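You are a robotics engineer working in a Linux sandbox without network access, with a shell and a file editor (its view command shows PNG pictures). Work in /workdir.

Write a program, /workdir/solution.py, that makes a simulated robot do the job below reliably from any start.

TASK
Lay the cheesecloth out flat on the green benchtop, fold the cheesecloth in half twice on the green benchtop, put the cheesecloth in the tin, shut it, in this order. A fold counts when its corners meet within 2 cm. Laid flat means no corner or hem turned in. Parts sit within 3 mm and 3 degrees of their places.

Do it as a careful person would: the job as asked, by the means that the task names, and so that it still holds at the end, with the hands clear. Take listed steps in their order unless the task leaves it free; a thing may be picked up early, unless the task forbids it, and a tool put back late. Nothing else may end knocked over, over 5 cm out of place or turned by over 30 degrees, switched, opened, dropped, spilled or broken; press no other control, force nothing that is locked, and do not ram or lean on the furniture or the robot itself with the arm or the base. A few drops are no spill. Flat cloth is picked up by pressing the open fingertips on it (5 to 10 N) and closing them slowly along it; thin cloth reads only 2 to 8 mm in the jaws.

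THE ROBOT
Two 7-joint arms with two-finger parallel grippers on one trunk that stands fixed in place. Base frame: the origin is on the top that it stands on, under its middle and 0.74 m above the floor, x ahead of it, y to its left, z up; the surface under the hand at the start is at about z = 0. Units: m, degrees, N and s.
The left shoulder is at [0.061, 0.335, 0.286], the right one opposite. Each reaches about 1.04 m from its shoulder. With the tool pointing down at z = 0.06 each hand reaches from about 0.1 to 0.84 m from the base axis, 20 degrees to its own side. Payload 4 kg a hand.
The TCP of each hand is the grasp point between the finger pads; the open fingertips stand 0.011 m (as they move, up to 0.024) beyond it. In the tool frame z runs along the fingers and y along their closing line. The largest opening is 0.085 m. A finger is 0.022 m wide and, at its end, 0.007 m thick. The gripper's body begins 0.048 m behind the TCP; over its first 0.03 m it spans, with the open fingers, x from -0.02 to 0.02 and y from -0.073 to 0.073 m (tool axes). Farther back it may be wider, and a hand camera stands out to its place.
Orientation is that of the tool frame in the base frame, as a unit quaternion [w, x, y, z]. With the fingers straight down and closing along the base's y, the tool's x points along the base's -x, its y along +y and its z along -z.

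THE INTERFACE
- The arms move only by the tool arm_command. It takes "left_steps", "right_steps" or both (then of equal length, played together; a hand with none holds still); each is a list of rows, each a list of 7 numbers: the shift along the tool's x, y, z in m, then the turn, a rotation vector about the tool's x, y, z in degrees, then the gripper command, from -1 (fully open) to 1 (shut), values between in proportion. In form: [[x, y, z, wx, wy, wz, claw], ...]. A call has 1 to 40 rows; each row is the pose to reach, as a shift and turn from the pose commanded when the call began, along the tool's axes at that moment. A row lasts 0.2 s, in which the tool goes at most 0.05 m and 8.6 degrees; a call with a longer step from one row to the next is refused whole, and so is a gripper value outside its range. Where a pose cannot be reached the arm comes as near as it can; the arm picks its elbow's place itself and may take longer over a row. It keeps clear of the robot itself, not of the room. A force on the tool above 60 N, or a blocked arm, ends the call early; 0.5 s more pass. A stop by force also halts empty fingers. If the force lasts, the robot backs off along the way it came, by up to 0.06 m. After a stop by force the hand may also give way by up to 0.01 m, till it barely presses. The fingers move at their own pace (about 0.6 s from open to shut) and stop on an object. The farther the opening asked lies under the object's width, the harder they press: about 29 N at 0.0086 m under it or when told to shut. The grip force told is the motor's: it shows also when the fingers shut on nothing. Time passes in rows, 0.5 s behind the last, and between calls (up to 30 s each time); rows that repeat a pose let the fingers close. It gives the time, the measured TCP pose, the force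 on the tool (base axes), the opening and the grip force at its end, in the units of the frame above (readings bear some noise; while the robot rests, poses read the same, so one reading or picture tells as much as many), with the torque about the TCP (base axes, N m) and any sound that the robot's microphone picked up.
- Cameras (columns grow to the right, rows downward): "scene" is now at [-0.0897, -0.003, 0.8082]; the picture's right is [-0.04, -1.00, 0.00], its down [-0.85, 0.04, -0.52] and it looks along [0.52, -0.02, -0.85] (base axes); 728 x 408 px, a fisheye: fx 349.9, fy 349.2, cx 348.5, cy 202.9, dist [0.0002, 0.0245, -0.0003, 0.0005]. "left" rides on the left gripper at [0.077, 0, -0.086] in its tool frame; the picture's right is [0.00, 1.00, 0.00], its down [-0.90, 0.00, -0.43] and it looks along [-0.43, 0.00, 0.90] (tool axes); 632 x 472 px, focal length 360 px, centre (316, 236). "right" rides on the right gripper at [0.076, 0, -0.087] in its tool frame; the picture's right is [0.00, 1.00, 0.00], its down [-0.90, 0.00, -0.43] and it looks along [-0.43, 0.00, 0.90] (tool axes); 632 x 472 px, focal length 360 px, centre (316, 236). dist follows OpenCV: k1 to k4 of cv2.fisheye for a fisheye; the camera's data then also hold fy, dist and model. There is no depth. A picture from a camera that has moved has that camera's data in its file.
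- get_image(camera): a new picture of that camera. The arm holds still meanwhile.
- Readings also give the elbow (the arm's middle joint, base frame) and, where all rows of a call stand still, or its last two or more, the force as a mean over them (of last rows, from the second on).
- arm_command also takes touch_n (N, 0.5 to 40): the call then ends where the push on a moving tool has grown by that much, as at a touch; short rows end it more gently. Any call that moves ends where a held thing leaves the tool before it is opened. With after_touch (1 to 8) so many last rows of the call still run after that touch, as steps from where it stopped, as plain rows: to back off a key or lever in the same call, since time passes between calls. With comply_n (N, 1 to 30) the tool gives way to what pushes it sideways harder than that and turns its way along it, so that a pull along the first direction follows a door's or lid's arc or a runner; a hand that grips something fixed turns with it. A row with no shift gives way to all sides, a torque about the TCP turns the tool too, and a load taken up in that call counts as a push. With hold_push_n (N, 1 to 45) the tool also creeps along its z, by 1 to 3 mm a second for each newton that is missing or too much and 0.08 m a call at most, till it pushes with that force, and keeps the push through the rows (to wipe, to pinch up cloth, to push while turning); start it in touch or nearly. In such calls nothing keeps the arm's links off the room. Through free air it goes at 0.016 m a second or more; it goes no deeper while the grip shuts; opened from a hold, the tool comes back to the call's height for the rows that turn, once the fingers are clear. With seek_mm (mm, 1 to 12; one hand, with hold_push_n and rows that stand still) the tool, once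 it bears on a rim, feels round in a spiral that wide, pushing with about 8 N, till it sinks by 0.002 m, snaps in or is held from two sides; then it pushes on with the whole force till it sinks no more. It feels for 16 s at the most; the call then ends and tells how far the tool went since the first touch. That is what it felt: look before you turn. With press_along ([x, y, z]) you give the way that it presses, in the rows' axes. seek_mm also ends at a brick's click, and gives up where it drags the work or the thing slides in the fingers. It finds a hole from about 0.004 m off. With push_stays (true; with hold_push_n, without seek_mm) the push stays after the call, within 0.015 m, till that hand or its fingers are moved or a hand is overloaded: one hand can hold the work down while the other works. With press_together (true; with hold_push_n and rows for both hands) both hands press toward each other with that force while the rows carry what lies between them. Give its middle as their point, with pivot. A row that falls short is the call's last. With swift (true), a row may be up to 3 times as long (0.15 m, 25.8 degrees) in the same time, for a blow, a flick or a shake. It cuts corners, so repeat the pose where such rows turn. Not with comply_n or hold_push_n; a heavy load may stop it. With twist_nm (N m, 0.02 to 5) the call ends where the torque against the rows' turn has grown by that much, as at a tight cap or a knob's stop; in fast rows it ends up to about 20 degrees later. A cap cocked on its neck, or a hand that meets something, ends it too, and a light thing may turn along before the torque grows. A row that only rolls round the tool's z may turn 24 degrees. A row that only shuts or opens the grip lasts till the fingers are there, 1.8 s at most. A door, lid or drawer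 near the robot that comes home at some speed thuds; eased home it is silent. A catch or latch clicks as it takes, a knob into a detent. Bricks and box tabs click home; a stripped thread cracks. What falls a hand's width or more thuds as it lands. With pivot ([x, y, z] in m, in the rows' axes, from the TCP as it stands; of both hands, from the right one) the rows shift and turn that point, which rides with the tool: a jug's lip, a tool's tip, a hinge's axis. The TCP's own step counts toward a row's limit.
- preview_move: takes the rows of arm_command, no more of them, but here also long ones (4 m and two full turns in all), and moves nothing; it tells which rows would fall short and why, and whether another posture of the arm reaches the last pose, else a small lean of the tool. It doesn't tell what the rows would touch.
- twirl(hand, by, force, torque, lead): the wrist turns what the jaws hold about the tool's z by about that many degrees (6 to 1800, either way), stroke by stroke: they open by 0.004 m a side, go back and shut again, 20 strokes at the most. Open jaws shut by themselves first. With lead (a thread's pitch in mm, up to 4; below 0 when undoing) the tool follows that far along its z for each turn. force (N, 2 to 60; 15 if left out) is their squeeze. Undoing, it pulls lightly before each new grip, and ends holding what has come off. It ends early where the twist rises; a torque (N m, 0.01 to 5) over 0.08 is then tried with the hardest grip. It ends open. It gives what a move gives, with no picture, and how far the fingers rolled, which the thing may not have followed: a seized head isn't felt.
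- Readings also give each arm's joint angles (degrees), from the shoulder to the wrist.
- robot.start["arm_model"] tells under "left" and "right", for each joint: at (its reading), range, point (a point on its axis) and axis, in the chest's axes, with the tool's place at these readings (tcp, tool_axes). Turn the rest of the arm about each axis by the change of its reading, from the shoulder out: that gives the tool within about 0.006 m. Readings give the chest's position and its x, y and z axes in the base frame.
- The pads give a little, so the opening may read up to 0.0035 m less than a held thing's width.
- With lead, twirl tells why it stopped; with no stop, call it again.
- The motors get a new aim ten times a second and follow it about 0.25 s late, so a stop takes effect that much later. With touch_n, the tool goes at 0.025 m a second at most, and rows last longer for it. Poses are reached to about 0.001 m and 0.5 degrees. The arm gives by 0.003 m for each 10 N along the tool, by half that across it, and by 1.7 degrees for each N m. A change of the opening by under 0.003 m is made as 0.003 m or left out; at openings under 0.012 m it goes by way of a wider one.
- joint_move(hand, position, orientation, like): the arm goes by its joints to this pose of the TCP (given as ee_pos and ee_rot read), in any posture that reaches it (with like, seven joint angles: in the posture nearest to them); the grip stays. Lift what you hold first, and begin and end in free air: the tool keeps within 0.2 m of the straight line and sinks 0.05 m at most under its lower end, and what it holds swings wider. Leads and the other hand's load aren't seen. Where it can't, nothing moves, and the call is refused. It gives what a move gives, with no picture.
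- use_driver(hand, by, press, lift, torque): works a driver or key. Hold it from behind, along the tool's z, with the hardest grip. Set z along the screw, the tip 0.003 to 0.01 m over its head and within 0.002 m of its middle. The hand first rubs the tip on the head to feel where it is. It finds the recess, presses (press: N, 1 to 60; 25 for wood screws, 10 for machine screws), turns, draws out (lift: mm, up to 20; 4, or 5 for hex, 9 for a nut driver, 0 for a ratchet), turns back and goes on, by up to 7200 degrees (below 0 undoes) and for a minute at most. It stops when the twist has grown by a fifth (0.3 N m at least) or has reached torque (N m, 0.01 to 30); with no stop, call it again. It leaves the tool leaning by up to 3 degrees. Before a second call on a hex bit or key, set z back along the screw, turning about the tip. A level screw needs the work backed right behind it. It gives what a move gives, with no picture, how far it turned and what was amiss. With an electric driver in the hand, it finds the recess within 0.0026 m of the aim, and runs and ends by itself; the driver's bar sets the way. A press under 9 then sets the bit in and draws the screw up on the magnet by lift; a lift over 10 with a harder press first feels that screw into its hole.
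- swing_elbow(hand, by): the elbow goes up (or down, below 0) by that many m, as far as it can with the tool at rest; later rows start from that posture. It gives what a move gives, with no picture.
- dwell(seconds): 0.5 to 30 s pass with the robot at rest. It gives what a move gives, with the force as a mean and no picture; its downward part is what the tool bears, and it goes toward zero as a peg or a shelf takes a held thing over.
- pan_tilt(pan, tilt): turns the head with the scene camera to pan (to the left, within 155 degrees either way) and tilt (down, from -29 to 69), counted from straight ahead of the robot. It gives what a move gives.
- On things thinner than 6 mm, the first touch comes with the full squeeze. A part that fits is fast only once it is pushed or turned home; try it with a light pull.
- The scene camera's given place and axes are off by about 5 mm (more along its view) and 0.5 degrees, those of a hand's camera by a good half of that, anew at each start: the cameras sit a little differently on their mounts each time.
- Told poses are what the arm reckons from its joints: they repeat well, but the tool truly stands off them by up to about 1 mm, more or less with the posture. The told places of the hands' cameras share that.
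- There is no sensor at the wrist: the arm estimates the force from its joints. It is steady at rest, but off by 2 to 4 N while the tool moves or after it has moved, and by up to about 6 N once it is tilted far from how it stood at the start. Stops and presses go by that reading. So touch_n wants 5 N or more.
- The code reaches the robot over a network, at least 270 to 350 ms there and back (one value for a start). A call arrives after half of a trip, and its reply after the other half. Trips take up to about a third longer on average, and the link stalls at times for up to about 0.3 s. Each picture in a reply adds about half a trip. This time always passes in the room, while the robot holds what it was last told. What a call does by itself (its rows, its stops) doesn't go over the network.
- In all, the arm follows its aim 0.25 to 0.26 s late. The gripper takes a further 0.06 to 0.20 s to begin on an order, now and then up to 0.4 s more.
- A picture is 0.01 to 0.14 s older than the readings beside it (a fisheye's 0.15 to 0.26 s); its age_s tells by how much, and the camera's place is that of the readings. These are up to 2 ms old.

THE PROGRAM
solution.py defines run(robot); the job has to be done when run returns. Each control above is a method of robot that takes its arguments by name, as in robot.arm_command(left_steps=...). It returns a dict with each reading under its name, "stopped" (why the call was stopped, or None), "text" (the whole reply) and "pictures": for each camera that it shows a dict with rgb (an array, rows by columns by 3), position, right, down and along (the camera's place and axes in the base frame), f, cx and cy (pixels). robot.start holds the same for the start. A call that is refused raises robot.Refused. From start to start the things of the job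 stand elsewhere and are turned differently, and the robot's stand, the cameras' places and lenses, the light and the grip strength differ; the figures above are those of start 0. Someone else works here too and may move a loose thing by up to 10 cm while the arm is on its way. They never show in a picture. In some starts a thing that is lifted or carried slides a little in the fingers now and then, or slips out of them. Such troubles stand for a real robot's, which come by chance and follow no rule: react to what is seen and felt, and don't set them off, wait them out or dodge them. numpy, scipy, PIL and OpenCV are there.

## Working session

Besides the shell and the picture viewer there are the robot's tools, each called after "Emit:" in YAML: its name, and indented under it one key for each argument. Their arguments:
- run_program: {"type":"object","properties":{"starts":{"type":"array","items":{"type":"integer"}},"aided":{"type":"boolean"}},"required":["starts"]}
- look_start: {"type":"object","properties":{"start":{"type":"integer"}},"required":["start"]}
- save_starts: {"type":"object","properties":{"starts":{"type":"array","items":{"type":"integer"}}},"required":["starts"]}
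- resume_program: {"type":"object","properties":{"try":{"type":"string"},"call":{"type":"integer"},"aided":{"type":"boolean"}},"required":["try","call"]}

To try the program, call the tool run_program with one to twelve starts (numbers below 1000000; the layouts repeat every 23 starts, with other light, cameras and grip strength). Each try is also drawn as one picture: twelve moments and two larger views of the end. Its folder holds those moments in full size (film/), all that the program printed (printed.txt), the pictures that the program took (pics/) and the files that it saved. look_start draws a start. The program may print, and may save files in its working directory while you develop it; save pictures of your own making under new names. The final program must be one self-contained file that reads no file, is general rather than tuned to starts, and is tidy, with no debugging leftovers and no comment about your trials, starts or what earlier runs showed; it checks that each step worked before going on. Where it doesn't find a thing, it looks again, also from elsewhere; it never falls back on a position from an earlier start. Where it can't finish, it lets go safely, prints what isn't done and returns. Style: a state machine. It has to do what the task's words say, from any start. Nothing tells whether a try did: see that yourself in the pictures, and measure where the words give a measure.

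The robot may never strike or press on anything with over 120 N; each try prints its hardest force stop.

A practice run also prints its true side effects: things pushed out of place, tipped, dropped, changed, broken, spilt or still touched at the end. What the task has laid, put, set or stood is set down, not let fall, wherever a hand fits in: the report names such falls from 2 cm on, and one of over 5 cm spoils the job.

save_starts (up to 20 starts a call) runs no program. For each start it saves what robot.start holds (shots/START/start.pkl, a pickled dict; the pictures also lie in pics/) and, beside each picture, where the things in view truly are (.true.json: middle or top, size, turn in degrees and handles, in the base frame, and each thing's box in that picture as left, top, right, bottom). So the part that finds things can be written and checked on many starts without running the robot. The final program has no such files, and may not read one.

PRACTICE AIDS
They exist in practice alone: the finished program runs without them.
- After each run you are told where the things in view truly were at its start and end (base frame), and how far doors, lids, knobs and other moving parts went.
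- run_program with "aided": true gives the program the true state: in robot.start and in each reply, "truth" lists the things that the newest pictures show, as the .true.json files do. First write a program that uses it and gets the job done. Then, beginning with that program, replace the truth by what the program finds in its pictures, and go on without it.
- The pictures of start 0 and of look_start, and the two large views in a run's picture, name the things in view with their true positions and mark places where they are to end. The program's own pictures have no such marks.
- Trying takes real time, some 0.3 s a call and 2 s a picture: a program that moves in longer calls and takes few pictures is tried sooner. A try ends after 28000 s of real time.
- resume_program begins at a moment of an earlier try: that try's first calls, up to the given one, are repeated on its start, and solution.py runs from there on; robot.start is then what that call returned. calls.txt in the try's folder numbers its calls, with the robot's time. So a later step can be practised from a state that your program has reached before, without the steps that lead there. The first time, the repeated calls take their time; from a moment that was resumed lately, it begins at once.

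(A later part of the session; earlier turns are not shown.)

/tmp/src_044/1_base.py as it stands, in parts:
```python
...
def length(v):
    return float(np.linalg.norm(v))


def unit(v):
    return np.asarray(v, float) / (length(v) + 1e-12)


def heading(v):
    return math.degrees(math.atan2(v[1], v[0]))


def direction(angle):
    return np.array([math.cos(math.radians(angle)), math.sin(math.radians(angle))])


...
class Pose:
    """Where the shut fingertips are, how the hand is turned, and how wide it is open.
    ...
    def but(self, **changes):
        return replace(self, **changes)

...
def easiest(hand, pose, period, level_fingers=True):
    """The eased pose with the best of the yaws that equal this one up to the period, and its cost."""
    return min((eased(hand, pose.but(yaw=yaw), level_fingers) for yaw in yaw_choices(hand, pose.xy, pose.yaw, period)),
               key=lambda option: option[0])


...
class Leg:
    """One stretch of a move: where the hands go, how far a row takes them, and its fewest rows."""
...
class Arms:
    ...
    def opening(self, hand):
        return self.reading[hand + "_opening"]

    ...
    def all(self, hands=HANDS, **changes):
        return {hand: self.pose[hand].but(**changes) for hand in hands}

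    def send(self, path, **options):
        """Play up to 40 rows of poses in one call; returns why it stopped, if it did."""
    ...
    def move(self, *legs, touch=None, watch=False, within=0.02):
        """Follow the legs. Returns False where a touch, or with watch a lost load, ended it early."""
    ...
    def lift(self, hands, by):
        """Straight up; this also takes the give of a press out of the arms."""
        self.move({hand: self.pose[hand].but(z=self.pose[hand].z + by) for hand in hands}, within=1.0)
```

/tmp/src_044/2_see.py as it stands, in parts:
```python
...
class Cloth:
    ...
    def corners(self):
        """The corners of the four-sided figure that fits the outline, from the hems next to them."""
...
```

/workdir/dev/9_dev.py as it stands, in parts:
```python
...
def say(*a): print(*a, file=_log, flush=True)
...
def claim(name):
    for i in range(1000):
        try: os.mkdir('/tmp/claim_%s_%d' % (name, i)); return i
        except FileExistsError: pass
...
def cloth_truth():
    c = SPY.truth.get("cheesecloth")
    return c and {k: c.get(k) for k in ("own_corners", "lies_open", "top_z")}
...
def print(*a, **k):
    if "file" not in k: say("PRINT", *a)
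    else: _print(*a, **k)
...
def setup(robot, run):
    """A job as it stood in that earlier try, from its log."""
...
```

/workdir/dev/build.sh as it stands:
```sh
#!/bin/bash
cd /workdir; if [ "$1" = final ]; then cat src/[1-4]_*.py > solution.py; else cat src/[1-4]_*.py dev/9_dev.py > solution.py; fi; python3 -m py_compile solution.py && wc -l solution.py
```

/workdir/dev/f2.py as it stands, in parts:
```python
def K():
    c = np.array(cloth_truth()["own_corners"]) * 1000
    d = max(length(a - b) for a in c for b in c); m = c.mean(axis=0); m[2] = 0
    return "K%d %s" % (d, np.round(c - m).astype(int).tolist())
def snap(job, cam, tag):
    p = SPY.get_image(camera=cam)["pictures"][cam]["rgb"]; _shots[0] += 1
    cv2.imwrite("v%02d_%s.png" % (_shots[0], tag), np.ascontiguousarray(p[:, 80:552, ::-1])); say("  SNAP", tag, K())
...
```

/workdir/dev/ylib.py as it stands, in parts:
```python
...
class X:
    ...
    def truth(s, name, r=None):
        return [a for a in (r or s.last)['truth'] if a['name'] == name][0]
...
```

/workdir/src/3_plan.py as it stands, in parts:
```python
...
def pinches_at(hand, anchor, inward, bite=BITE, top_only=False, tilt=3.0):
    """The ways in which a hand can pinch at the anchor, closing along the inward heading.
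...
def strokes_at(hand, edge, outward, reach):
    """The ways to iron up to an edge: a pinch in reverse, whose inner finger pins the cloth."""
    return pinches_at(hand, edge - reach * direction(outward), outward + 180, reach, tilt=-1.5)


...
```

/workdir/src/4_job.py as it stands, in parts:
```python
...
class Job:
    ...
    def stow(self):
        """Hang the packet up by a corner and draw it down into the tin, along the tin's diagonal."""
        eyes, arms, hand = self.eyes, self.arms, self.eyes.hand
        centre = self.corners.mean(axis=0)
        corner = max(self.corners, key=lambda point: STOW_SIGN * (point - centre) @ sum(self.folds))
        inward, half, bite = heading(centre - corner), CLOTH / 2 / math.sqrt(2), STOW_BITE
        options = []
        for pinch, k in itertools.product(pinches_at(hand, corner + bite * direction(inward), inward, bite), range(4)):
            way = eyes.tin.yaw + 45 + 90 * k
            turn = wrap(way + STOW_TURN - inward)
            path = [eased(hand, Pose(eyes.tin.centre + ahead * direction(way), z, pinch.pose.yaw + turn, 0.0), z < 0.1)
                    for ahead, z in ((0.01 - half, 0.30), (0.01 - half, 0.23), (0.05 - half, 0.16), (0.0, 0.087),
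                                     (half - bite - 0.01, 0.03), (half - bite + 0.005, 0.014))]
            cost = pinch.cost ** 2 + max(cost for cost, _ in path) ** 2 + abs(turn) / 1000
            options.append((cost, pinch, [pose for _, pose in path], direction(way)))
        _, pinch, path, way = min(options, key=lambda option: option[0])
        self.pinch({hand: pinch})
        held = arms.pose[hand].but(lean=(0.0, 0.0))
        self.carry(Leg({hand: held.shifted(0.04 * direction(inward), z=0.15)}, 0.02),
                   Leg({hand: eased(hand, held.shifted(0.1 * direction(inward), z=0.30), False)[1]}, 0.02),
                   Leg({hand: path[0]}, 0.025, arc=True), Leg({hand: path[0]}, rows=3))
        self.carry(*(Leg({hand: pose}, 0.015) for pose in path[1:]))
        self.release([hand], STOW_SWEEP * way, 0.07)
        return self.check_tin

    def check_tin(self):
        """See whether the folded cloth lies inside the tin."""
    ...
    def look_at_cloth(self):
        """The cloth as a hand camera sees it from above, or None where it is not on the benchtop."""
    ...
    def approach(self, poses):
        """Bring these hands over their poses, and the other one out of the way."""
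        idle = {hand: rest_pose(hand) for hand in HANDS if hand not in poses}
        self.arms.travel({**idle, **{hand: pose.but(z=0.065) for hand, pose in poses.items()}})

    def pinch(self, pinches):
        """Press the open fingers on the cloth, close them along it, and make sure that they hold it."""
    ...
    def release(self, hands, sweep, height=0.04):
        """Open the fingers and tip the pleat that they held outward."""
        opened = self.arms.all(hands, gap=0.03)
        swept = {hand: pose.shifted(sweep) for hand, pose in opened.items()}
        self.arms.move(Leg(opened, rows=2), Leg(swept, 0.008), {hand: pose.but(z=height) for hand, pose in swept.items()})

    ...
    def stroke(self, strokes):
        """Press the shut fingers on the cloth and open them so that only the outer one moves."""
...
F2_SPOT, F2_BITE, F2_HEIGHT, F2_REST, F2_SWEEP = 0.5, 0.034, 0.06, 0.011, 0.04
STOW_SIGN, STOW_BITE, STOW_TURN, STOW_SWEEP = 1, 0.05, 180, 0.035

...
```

View /tmp/m.png

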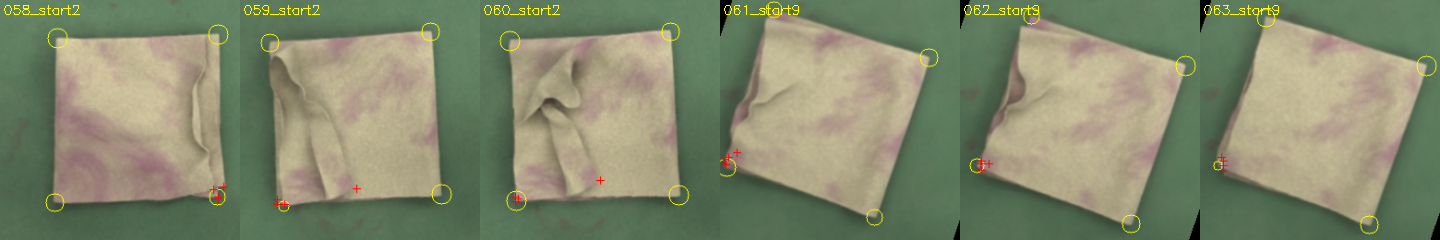

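```bash
cd /workdir; tail -2 runs/063_start9/calls.txt; cat >> dev/f2.py <<'EOF'
def begin2(robot):
    job = setup(robot, RUN + "_start" + os.getcwd().split("start")[-1]); job.folds = [None, None]
    c = np.array(cloth_truth()["own_corners"])[:, :2].mean(axis=0); m = np.array(SPY.truth["cheesecloth"]["centre"][:2])
    job.expected = m, job.place.yaw
    job.cloth = job.look_at_cloth(); job.corners = job.cloth.corners(); job.K = min(job.corners, key=lambda p: length(p - c)); job.mid = job.corners.mean(axis=0)
    job.folds = [-direction(job.place.yaw), np.sign((job.K - job.mid) @ direction(job.place.yaw + 90)) * direction(job.place.yaw + 90)]
    say("  SNAP begin", K()); return job
def pat(job, h, xy, force=14, rows=10):
    a = job.arms; p = easiest(h, Pose(xy, 0.0, heading(job.folds[1]) + 90, 0.0), 180)[1]
    job.approach({h: p}); a.move(Leg({h: p.but(z=0.012)}, 0.015)); a.send([a.all([h])] * rows, hold_push_n=force); a.lift([h], 0.05); say("  SNAP pat", K())
def strk(job, h, edge, out, reach=0.07):
    s = min(strokes_at(h, edge, out, reach), key=lambda s: s.cost); job.approach({h: s.pose.but(xy=s.anchor, gap=0.0)}); job.stroke({h: s}); say("  SNAP stroke", K())
EOF
cat > dev/variant.py <<'EOF'
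exec(open("/workdir/dev/f2.py").read(), globals()); RUN = "057"
def experiment(robot):
    job = begin2(robot); h = "left"; v, u = job.folds; say("VARIANT")
    hem = job.K - 0.0875 * v
    pat(job, h, job.K - 0.015 * (u + v)); pat(job, h, hem - 0.008 * u, 30, 25); pat(job, h, hem - 0.016 * u, 30, 25)
    strk(job, h, job.K, heading(u + v)); strk(job, h, hem, heading(u))
    p = min(pinches_at(h, job.K - 0.03 * unit(u + v), heading(-u - v), 0.024, top_only=True), key=lambda p: p.cost); p.top_only = False
    job.pinch({h: p}); say("  SNAP pinched", K()); job.arms.move({h: job.arms.pose[h].but(z=0.008)}); job.release([h], 0 * u); say("  SNAP recreased", K())
    job.look_at_cloth()
EOF
```

```text
89 230.5 s arm_command
90 230.8 s get_image
```

Emit:
resume_program:
  try: "063_start9"
  call: 90
  aided: true

```text
start 9: the program ran to its end; ended at 328 s after 41 calls; force stops 0; side effects: none; picture: runs/064_start9/film.png
truly, at the start (base frame, m): cheesecloth middle [0.466, -0.089, 0.02], its own corners [[0.385, -0.145, 0.001], [0.417, -0.026, 0.001], [0.441, 0.015, 0.042], [0.51, -0.183, 0.001]], 24% lying open; green benchtop top [0.28, -0.05, 0.0], turned -90.0 degrees; cloth tin top [0.42, 0.331, 0.004], turned 64.0 degrees; tin middle [0.42, 0.331, 0.023], turned 64.0 degrees; blue tin lid middle [0.35, -0.44, 0.022], turned -51.0 degrees
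truly, at the end (base frame, m): cheesecloth middle [0.293, 0.054, 0.004], its own corners [[0.234, 0.155, 0.012], [0.237, 0.148, 0.001], [0.231, 0.146, 0.005], [0.241, 0.157, 0.007]], 26% lying open; green benchtop top [0.28, -0.05, 0.0], turned -90.0 degrees; cloth tin top [0.42, 0.331, 0.004], turned 64.0 degrees; tin middle [0.42, 0.331, 0.023], turned 64.0 degrees; blue tin lid middle [0.322, -0.476, 0.022], turned -90.0 degrees
```

```bash
cd /workdir; dev/r.sh 64 64 300 150
```

```text
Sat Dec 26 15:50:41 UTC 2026
064_start9 VARIANT
    begin K21 [[3,0,22],[-2,0,1],[-8,0,5],[7,2,19]]
    pat K17 [[2,0,14],[-1,-3,1],[-8,-3,5],[6,5,11]]
    pat K16 [[2,0,14],[0,-3,1],[-8,-3,5],[6,5,10]]
    pat K15 [[2,0,14],[-1,-2,1],[-7,-3,5],[5,5,11]]
    stroke K16 [[2,1,13],[0,-3,1],[-7,-4,5],[5,5,11]]
    stroke K15 [[1,1,13],[0,-3,1],[-7,-4,5],[5,5,10]]
    pinched K15 [[1,-4,15],[0,0,1],[-6,-2,5],[5,8,9]]
    recreased K15 [[-2,4,12],[1,-4,1],[-5,-6,5],[5,6,7]]
```

```bash
cd /workdir; tail -1 runs/060_start2/calls.txt; cat >> dev/f2.py <<'EOF'
def brush(job, h, a, b, z, gap=0.0, yaw=None):
    A = job.arms; p = easiest(h, Pose(a, z, heading(b - a) + 90 if yaw is None else yaw, gap), 180)[1]
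    job.approach({h: p}); A.move(Leg({h: p}, 0.015), Leg({h: p.but(xy=b)}, 0.012), {h: p.but(xy=b, z=0.05)}); say("  SNAP brush", z, K())
EOF
cat > dev/variant.py <<'EOF'
exec(open("/workdir/dev/f2.py").read(), globals()); RUN = "057"
def experiment(robot):
    job = begin2(robot); h = "right"; v, u = job.folds; k = claim("x65"); say("VARIANT", k)
    for d in (0.025, 0.0875, 0.15):
        hem = job.K - d * v
        if k == 0: strk(job, h, hem - 0.03 * u, heading(u), 0.079)
        if k == 1: brush(job, h, hem - 0.125 * u, hem + 0.005 * u, 0.0095)
        snap(job, h, "s")
    job.look_at_cloth()
EOF
```

```text
100 290.1 s get_image
```

Emit:
resume_program:
  try: "060_start2"
  call: 100
  aided: true

```text
start 2: the program ran to its end; ended at 348 s after 28 calls; force stops 0; side effects: none; picture: runs/065_start2/film.png
truly, at the start (base frame, m): cheesecloth middle [0.336, 0.224, 0.02], its own corners [[0.254, 0.161, 0.001], [0.264, 0.288, 0.001], [0.283, 0.318, 0.037], [0.417, 0.129, 0.001]], 28% lying open; green benchtop top [0.18, 0.25, 0.0], turned -90.0 degrees; cloth tin top [0.262, 0.541, 0.004], turned -98.0 degrees; tin middle [0.262, 0.541, 0.023], turned -98.0 degrees; blue tin lid middle [0.224, -0.03, 0.022], turned 95.0 degrees
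truly, at the end (base frame, m): cheesecloth middle [0.231, 0.099, 0.004], its own corners [[0.164, 0.155, 0.006], [0.141, 0.179, 0.008], [0.144, 0.18, 0.004], [0.138, 0.181, 0.001]], 26% lying open; green benchtop top [0.18, 0.25, 0.0], turned -90.0 degrees; cloth tin top [0.262, 0.541, 0.004], turned -98.0 degrees; tin middle [0.262, 0.541, 0.023], turned -98.0 degrees; blue tin lid middle [-0.036, 0.628, 0.022], turned 96.0 degrees
```

Emit:
resume_program:
  try: "060_start2"
  call: 100
  aided: true

```text
start 2: the program ran to its end; ended at 337 s after 19 calls; force stops 0; side effects: none; picture: runs/066_start2/film.png
truly, at the start (base frame, m): cheesecloth middle [0.336, 0.224, 0.02], its own corners [[0.254, 0.161, 0.001], [0.264, 0.288, 0.001], [0.283, 0.318, 0.037], [0.417, 0.129, 0.001]], 28% lying open; green benchtop top [0.18, 0.25, 0.0], turned -90.0 degrees; cloth tin top [0.262, 0.541, 0.004], turned -98.0 degrees; tin middle [0.262, 0.541, 0.023], turned -98.0 degrees; blue tin lid middle [0.224, -0.03, 0.022], turned 95.0 degrees
truly, at the end (base frame, m): cheesecloth middle [0.241, 0.124, 0.005], its own corners [[0.128, 0.143, 0.007], [0.125, 0.154, 0.009], [0.127, 0.156, 0.006], [0.122, 0.154, 0.001]], 26% lying open; green benchtop top [0.18, 0.25, 0.0], turned -90.0 degrees; cloth tin top [0.262, 0.541, 0.004], turned -98.0 degrees; tin middle [0.262, 0.541, 0.023], turned -98.0 degrees; blue tin lid middle [-0.036, 0.628, 0.022], turned 96.0 degrees
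```

```bash
cd /workdir; dev/r.sh 65 66 300 150 | grep -v "^    s K"
```

```text
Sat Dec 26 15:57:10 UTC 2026
065_start2 VARIANT 0
    begin K95 [[15,-68,10],[-5,21,18],[-3,24,9],[-8,24,1]]
    stroke K37 [[17,-20,6],[-6,6,7],[-3,7,5],[-9,7,1]]
    stroke K37 [[17,-19,6],[-6,5,8],[-3,7,5],[-9,7,1]]
    stroke K37 [[17,-19,6],[-6,5,8],[-3,6,4],[-9,7,1]]
066_start2 VARIANT 1
    begin K95 [[15,-68,10],[-5,21,18],[-3,24,9],[-8,24,1]]
    brush 0.0095 K74 [[6,-54,17],[-2,16,16],[1,18,8],[-4,18,1]]
    brush 0.0095 K13 [[-1,-9,8],[0,2,9],[4,3,7],[-2,3,1]]
    brush 0.0095 K13 [[2,-9,7],[0,2,9],[2,4,6],[-4,2,1]]
```

View /tmp/m.png

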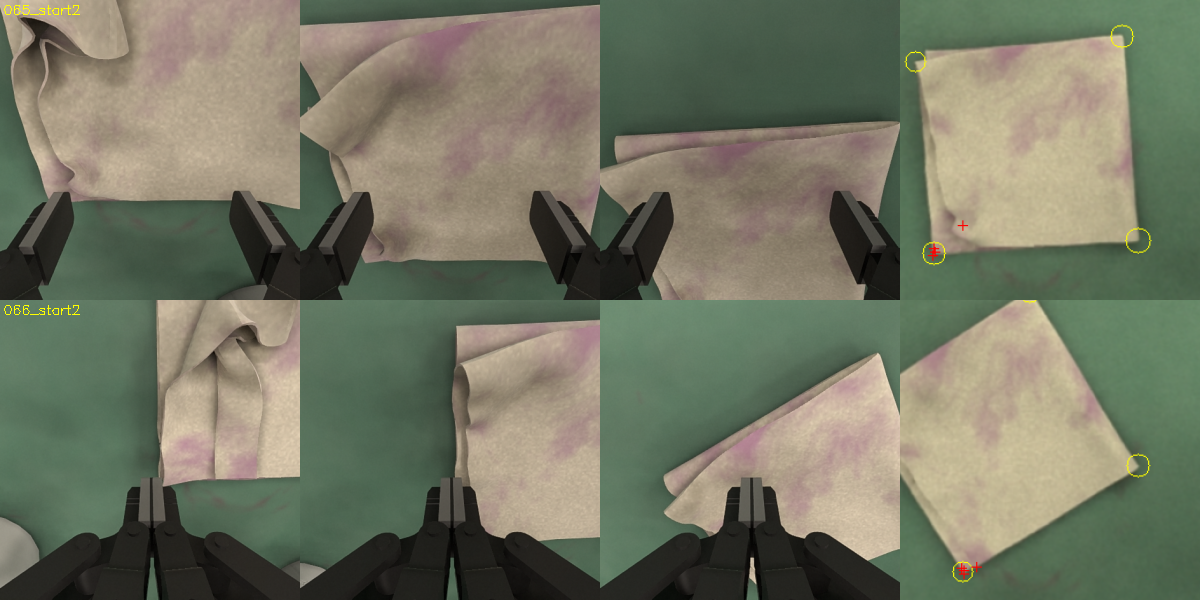

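```bash
cd /workdir; cat > dev/st.py <<'EOF'
import sys,glob,re,json,numpy as np
state=sys.argv[1]
def K(c):
    m=c.mean(axis=0); m[2]=0
    return "K%d %s"%(max(np.linalg.norm(a-b) for a in c for b in c), str(np.round(c-m).astype(int).tolist()).replace(' ',''))
for d in sorted(sum([glob.glob('/workdir/runs/%s_*'%r) for r in sys.argv[2:]],[])):
    L=open(d+'/log.txt').read().split('\n'); true=lambda l: np.array(json.JSONDecoder().raw_decode(l[l.index('{'):])[0]['own_corners'])*1000
    for i,l in enumerate(L):
        if l.startswith('STATE '+state):
            j=next((k for k in range(i+1,len(L)) if L[k].startswith('STATE')),len(L)); blk=L[i-1:j]
            hp=[k for k,x in enumerate(blk) if 'hold_push_n' in x]
            op=re.findall(r"\], ([\d.e-]+), \[",blk[hp[1]+1]) if len(hp)>1 else None
            b=[x for x in L[:i] if x.startswith('  TRUE')]; nx=[x for x in L[j:] if x.startswith(('  TRUE','END'))]
            print(d.split('/')[-1].replace('start',''),*[re.sub(r"[' {}]|STOW_|F2_",'',x.split(state)[1]) for x in blk if 'VARY' in x],K(true(b[-1])).split()[0] if b else '',op,'->',K(true(nx[0])) if nx else '',*[x[6:40] for x in blk if 'PRINT' in x])
EOF
python3 dev/st.py stow 057 044 042 | cut -c1-130;  python3 dev/st.py fold_again 057 | cut -c1-60
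```

```text
042_1 SIGN:1 K10 ['0.0039'] -> K14 [[2,5,13],[-4,-6,6],[-2,1,5],[6,1,14]]
042_11 SIGN:-1 K20 ['0.0032'] -> K39 [[-22,11,5],[12,-6,5],[12,-8,8],[-2,2,7]]
042_2 SIGN:-1 K39 ['0.0033'] -> K51 [[-2,-9,8],[-30,6,14],[21,1,12],[10,3,10]]
042_4 SIGN:1 K12 ['0.0043'] -> K14 [[1,-2,24],[-4,2,11],[0,2,11],[2,-2,13]]
042_6 SIGN:1 K60 ['0.0027'] -> K114 [[-38,14,23],[-46,14,14],[25,2,10],[59,-32,9]]
042_8 SIGN:1 K15 ['0.004'] -> K18 [[6,6,16],[3,-5,19],[-4,-4,8],[-6,2,5]]
042_9 SIGN:-1 K45 ['0.004'] -> K65 [[18,29,5],[2,-19,10],[13,-2,12],[-34,-9,15]]
044_11 TURN:0,SWEEP:0 K32 ['0.0027'] -> K320 [[-139,80,21],[132,-89,1],[136,-81,1],[-128,90,15]]
044_17 TURN:180,SWEEP:0.02 K21 ['0.0044'] -> K216 [[8,44,16],[10,55,23],[9,58,25],[-26,-156,31]]
057_0 BITE:0.04 K26 ['0.0024'] -> K258 [[31,52,12],[-79,-174,1],[22,62,14],[27,62,10]]
057_1 BITE:0.04 K13 ['0.0028'] -> K286 [[39,136,19],[-51,-136,1],[-32,-134,1],[44,134,17]]
057_10 BITE:0.04 K15 ['0.0039'] -> K20 [[-3,0,8],[-4,4,28],[4,-5,15],[4,1,10]]
057_11 BITE:0.04 K16 ['0.0025'] -> K249 [[-16,115,17],[24,-131,13],[15,-97,1],[-22,113,13]]
057_11 BITE:0.05 K47 ['0.004'] -> K47 [[-8,-2,6],[-6,0,5],[-6,-7,45],[20,9,8]]
057_2 BITE:0.04 K95 ['0.0033'] -> K247 [[121,-58,1],[-51,100,6],[-45,102,5],[-25,-144,22]]
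057_3 BITE:0.04 K20 ['0.0037'] -> K47 [[-21,22,5],[0,-4,19],[9,-12,20],[13,-8,10]]
057_4 BITE:0.04 K23 ['0.0019'] -> K250 [[-2,121,16],[-6,-125,5],[2,-121,1],[4,125,14]]
057_5 BITE:0.04 K20 ['0.0027'] -> K90 [[-24,5,12],[-26,-25,5],[60,7,5],[-10,14,13]]
057_8 BITE:0.04 K35 ['0.0027'] -> K248 [[15,63,19],[13,52,5],[-53,-175,3],[24,60,18]]
057_9 BITE:0.05 K30 ['0.0043'] -> K26 [[9,-6,30],[1,-10,5],[-9,8,17],[0,8,22]]
057_0 SPOT:0.5,SWEEP:0.04 K349 ['0.0036'] -> K26 [[10,-4,22]
057_1 SPOT:0.5,SWEEP:0.04 K351 ['0.0053'] -> K13 [[0,-3,12],
057_10 SPOT:0.5,SWEEP:0.04 K352 ['0.0047'] -> K15 [[0,4,6],[
057_11 SPOT:0.5,SWEEP:0.04 K357 ['0.0095'] -> K16 [[8,-3,9],
057_11 SPOT:0.5,SWEEP:0.04 K349 ['0.0045'] -> K47 [[-15,2,11
057_2 SPOT:0.5,SWEEP:0.04 K351 ['0.0035'] -> K95 [[14,-69,9]
057_3 SPOT:0.5,SWEEP:0.04 K350 ['0.006'] -> K20 [[-4,4,1],[8
057_4 SPOT:0.5,SWEEP:0.04 K354 ['0.004'] -> K23 [[4,0,6],[-1
057_4 SPOT:0.5,SWEEP:0.04 K356 ['0.0015'] ->  Stopped, as en
057_5 SPOT:0.5,SWEEP:0.04 K353 ['0.0032'] -> K20 [[-2,9,8],[
057_6 SPOT:0.5,SWEEP:0.04 K359 ['0.0061'] -> K30 [[-11,1,4],
057_7 SPOT:0.5,SWEEP:0.04 K359 ['0.0029'] -> K254 [[5,47,8],
057_8 SPOT:0.5,SWEEP:0.04 K359 ['0.004'] -> K35 [[4,8,19],[-
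057_9 SPOT:0.5,SWEEP:0.04 K354 ['0.0043'] -> K30 [[6,-1,30],
```

```bash
cd /workdir; python3 - <<'EOF'
p='/workdir/src/4_job.py'; s=open(p).read()
s=s.replace("corner + bite * direction(inward), inward, bite), range(4))","corner + bite * direction(inward), inward, bite, tilt=STOW_TILT), range(4))")
s=s.replace("STOW_SIGN, STOW_BITE, STOW_TURN, STOW_SWEEP = 1, 0.05, 180, 0.035","STOW_SIGN, STOW_BITE, STOW_TURN, STOW_SWEEP, STOW_TILT = 1, 0.05, 180, 0.0, 7")
open(p,'w').write(s)
EOF
cat > dev/variant.py <<'EOF'
exec(open("/workdir/dev/f2.py").read(), globals()); RUN = "057"
def experiment(robot):
    job = begin2(robot)
    kw = [dict(STOW_TILT=7), dict(STOW_TILT=10, STOW_BITE=0.065, STOW_SWEEP=-0.012)][claim("x67") % 2]
    say("VARIANT", kw); globals().update(kw)
    old = job.carry; n = [0]
    def carry(*legs):
        if n[0] == 0: snap(job, job.eyes.hand, "pinched %s" % job.arms.opening(job.eyes.hand))
        old(*legs); n[0] += 1; snap(job, job.eyes.hand, "carried")
    job.carry = carry
    job.stow(); snap(job, job.eyes.hand, "let go"); job.check_tin(); say("  RESULT", K())
EOF
dev/build.sh
```

```text
1756 solution.py
```

Emit:
resume_program:
  try: "057_start1"
  call: 84
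  aided: true

```text
start 1: the program ran to its end; ended at 263 s after 17 calls; force stops 0; side effects: none; picture: runs/067_start1/film.png
truly, at the start (base frame, m): cheesecloth middle [0.416, -0.023, 0.02], its own corners [[0.339, -0.086, 0.001], [0.355, 0.043, 0.001], [0.379, 0.076, 0.038], [0.511, -0.107, 0.001]], 27% lying open; green benchtop top [0.28, -0.05, 0.0], turned -90.0 degrees; cloth tin top [0.3, 0.342, 0.004], turned -75.0 degrees; tin middle [0.3, 0.342, 0.023], turned -75.0 degrees; blue tin lid middle [0.43, -0.336, 0.022], turned 11.0 degrees
truly, at the end (base frame, m): cheesecloth middle [0.288, 0.34, 0.008], its own corners [[0.346, 0.435, 0.029], [0.348, 0.431, 0.009], [0.351, 0.431, 0.011], [0.357, 0.427, 0.018]], 26% lying open; green benchtop top [0.28, -0.05, 0.0], turned -90.0 degrees; cloth tin top [0.3, 0.342, 0.004], turned -75.0 degrees; tin middle [0.3, 0.342, 0.023], turned -75.0 degrees; blue tin lid middle [0.434, -0.452, 0.022], turned 0.0 degrees
```

Emit:
resume_program:
  try: "057_start1"
  call: 84
  aided: true

```text
start 1: the program ran to its end; ended at 262 s after 17 calls; force stops 0; side effects: none; picture: runs/068_start1/film.png
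truly, at the start (base frame, m): cheesecloth middle [0.416, -0.023, 0.02], its own corners [[0.339, -0.086, 0.001], [0.355, 0.043, 0.001], [0.379, 0.076, 0.038], [0.511, -0.107, 0.001]], 27% lying open; green benchtop top [0.28, -0.05, 0.0], turned -90.0 degrees; cloth tin top [0.3, 0.342, 0.004], turned -75.0 degrees; tin middle [0.3, 0.342, 0.023], turned -75.0 degrees; blue tin lid middle [0.43, -0.336, 0.022], turned 11.0 degrees
truly, at the end (base frame, m): cheesecloth middle [0.28, 0.332, 0.009], its own corners [[0.347, 0.427, 0.017], [0.338, 0.42, 0.008], [0.345, 0.424, 0.011], [0.353, 0.417, 0.017]], 26% lying open; green benchtop top [0.28, -0.05, 0.0], turned -90.0 degrees; cloth tin top [0.3, 0.342, 0.004], turned -75.0 degrees; tin middle [0.3, 0.342, 0.023], turned -75.0 degrees; blue tin lid middle [0.434, -0.452, 0.022], turned 0.0 degrees
```

Emit:
resume_program:
  try: "057_start9"
  call: 87
  aided: true

```text
start 9: the program ran to its end; ended at 271 s after 19 calls; force stops 0; side effects: none; picture: runs/069_start9/film.png
truly, at the start (base frame, m): cheesecloth middle [0.466, -0.089, 0.02], its own corners [[0.385, -0.145, 0.001], [0.417, -0.026, 0.001], [0.441, 0.015, 0.042], [0.51, -0.183, 0.001]], 24% lying open; green benchtop top [0.28, -0.05, 0.0], turned -90.0 degrees; cloth tin top [0.42, 0.331, 0.004], turned 64.0 degrees; tin middle [0.42, 0.331, 0.023], turned 64.0 degrees; blue tin lid middle [0.35, -0.44, 0.022], turned -51.0 degrees
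truly, at the end (base frame, m): cheesecloth middle [0.412, 0.309, 0.017], its own corners [[0.393, 0.432, 0.037], [0.323, 0.196, 0.018], [0.383, 0.429, 0.005], [0.383, 0.433, 0.022]], 30% lying open; green benchtop top [0.28, -0.05, 0.0], turned -90.0 degrees; cloth tin top [0.42, 0.331, 0.004], turned 64.0 degrees; tin middle [0.42, 0.331, 0.023], turned 64.0 degrees; blue tin lid middle [0.322, -0.476, 0.022], turned -90.0 degrees
```

Emit:
resume_program:
  try: "057_start9"
  call: 87
  aided: true

```text
start 9: the program ran to its end; ended at 272 s after 19 calls; force stops 0; side effects: none; picture: runs/070_start9/film.png
truly, at the start (base frame, m): cheesecloth middle [0.466, -0.089, 0.02], its own corners [[0.385, -0.145, 0.001], [0.417, -0.026, 0.001], [0.441, 0.015, 0.042], [0.51, -0.183, 0.001]], 24% lying open; green benchtop top [0.28, -0.05, 0.0], turned -90.0 degrees; cloth tin top [0.42, 0.331, 0.004], turned 64.0 degrees; tin middle [0.42, 0.331, 0.023], turned 64.0 degrees; blue tin lid middle [0.35, -0.44, 0.022], turned -51.0 degrees
truly, at the end (base frame, m): cheesecloth middle [0.436, 0.326, 0.009], its own corners [[0.387, 0.423, 0.025], [0.387, 0.425, 0.005], [0.376, 0.407, 0.012], [0.384, 0.417, 0.007]], 25% lying open; green benchtop top [0.28, -0.05, 0.0], turned -90.0 degrees; cloth tin top [0.42, 0.331, 0.004], turned 64.0 degrees; tin middle [0.42, 0.331, 0.023], turned 64.0 degrees; blue tin lid middle [0.322, -0.476, 0.022], turned -90.0 degrees
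```

```bash
cd /workdir; dev/r.sh 67 70 270 100
```

```text
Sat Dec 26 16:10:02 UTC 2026
067_start1 VARIANT {'STOW_TILT': 7}
    begin K12 [[-1,-3,12],[0,-2,1],[-1,0,3],[1,5,11]]
    pinched 0.0039 K24 [[-5,-4,46],[1,0,23],[0,0,26],[5,5,34]]
    carried K25 [[-5,1,327],[-2,2,302],[-1,1,305],[7,-4,310]]
    carried K24 [[-5,2,41],[-1,2,17],[0,0,21],[7,-4,26]]
    let go K20 [[-4,4,29],[-2,0,9],[0,0,11],[6,-4,18]]
    RESULT K20 [[-4,4,29],[-2,0,9],[0,0,11],[6,-4,18]]
068_start1 VARIANT {'STOW_TILT': 10, 'STOW_BITE': 0.065, 'STOW_SWEEP': -0.012}
    begin K12 [[-1,-3,12],[0,-2,1],[-1,0,3],[1,5,11]]
    pinched 0.0044 K13 [[-4,-3,30],[-2,-2,23],[-1,-1,26],[6,5,31]]
    carried K12 [[-2,1,310],[-3,2,303],[-1,1,305],[7,-5,306]]
    carried K12 [[-3,2,24],[-3,2,17],[-1,1,20],[7,-5,21]]
    let go K17 [[1,5,17],[-8,-2,8],[-1,2,11],[7,-5,17]]
    RESULT K17 [[1,5,17],[-8,-2,8],[-1,2,11],[7,-5,17]]
069_start9 VARIANT {'STOW_TILT': 7}
    begin K30 [[6,-1,30],[-1,3,1],[-7,2,6],[3,-4,21]]
    pinched 0.004 K51 [[11,0,46],[-10,14,1],[-2,-8,26],[2,-4,37]]
    carried K333 [[36,9,328],[-92,-26,22],[26,8,305],[29,9,317]]
    carried K227 [[24,53,43],[-54,-159,18],[14,52,19],[17,53,31]]
    let go K246 [[22,60,37],[-48,-176,18],[12,56,5],[12,60,22]]
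    RESULT K246 [[22,60,37],[-48,-176,18],[12,56,5],[12,60,22]]
070_start9 VARIANT {'STOW_TILT': 10, 'STOW_BITE': 0.065, 'STOW_SWEEP': -0.012}
    begin K30 [[6,-1,30],[-1,3,1],[-7,2,6],[3,-4,21]]
    pinched 0.004 K34 [[4,3,51],[-1,8,17],[-5,-7,27],[1,-4,27]]
    carried K34 [[-1,-4,328],[4,12,298],[-4,-6,300],[2,-3,303]]
    carried K37 [[-2,-4,42],[4,12,9],[-4,-6,15],[2,-3,17]]
    let go K23 [[4,5,25],[4,7,5],[-8,-11,12],[0,-1,7]]
    RESULT K23 [[4,5,25],[4,7,5],[-8,-11,12],[0,-1,7]]
```

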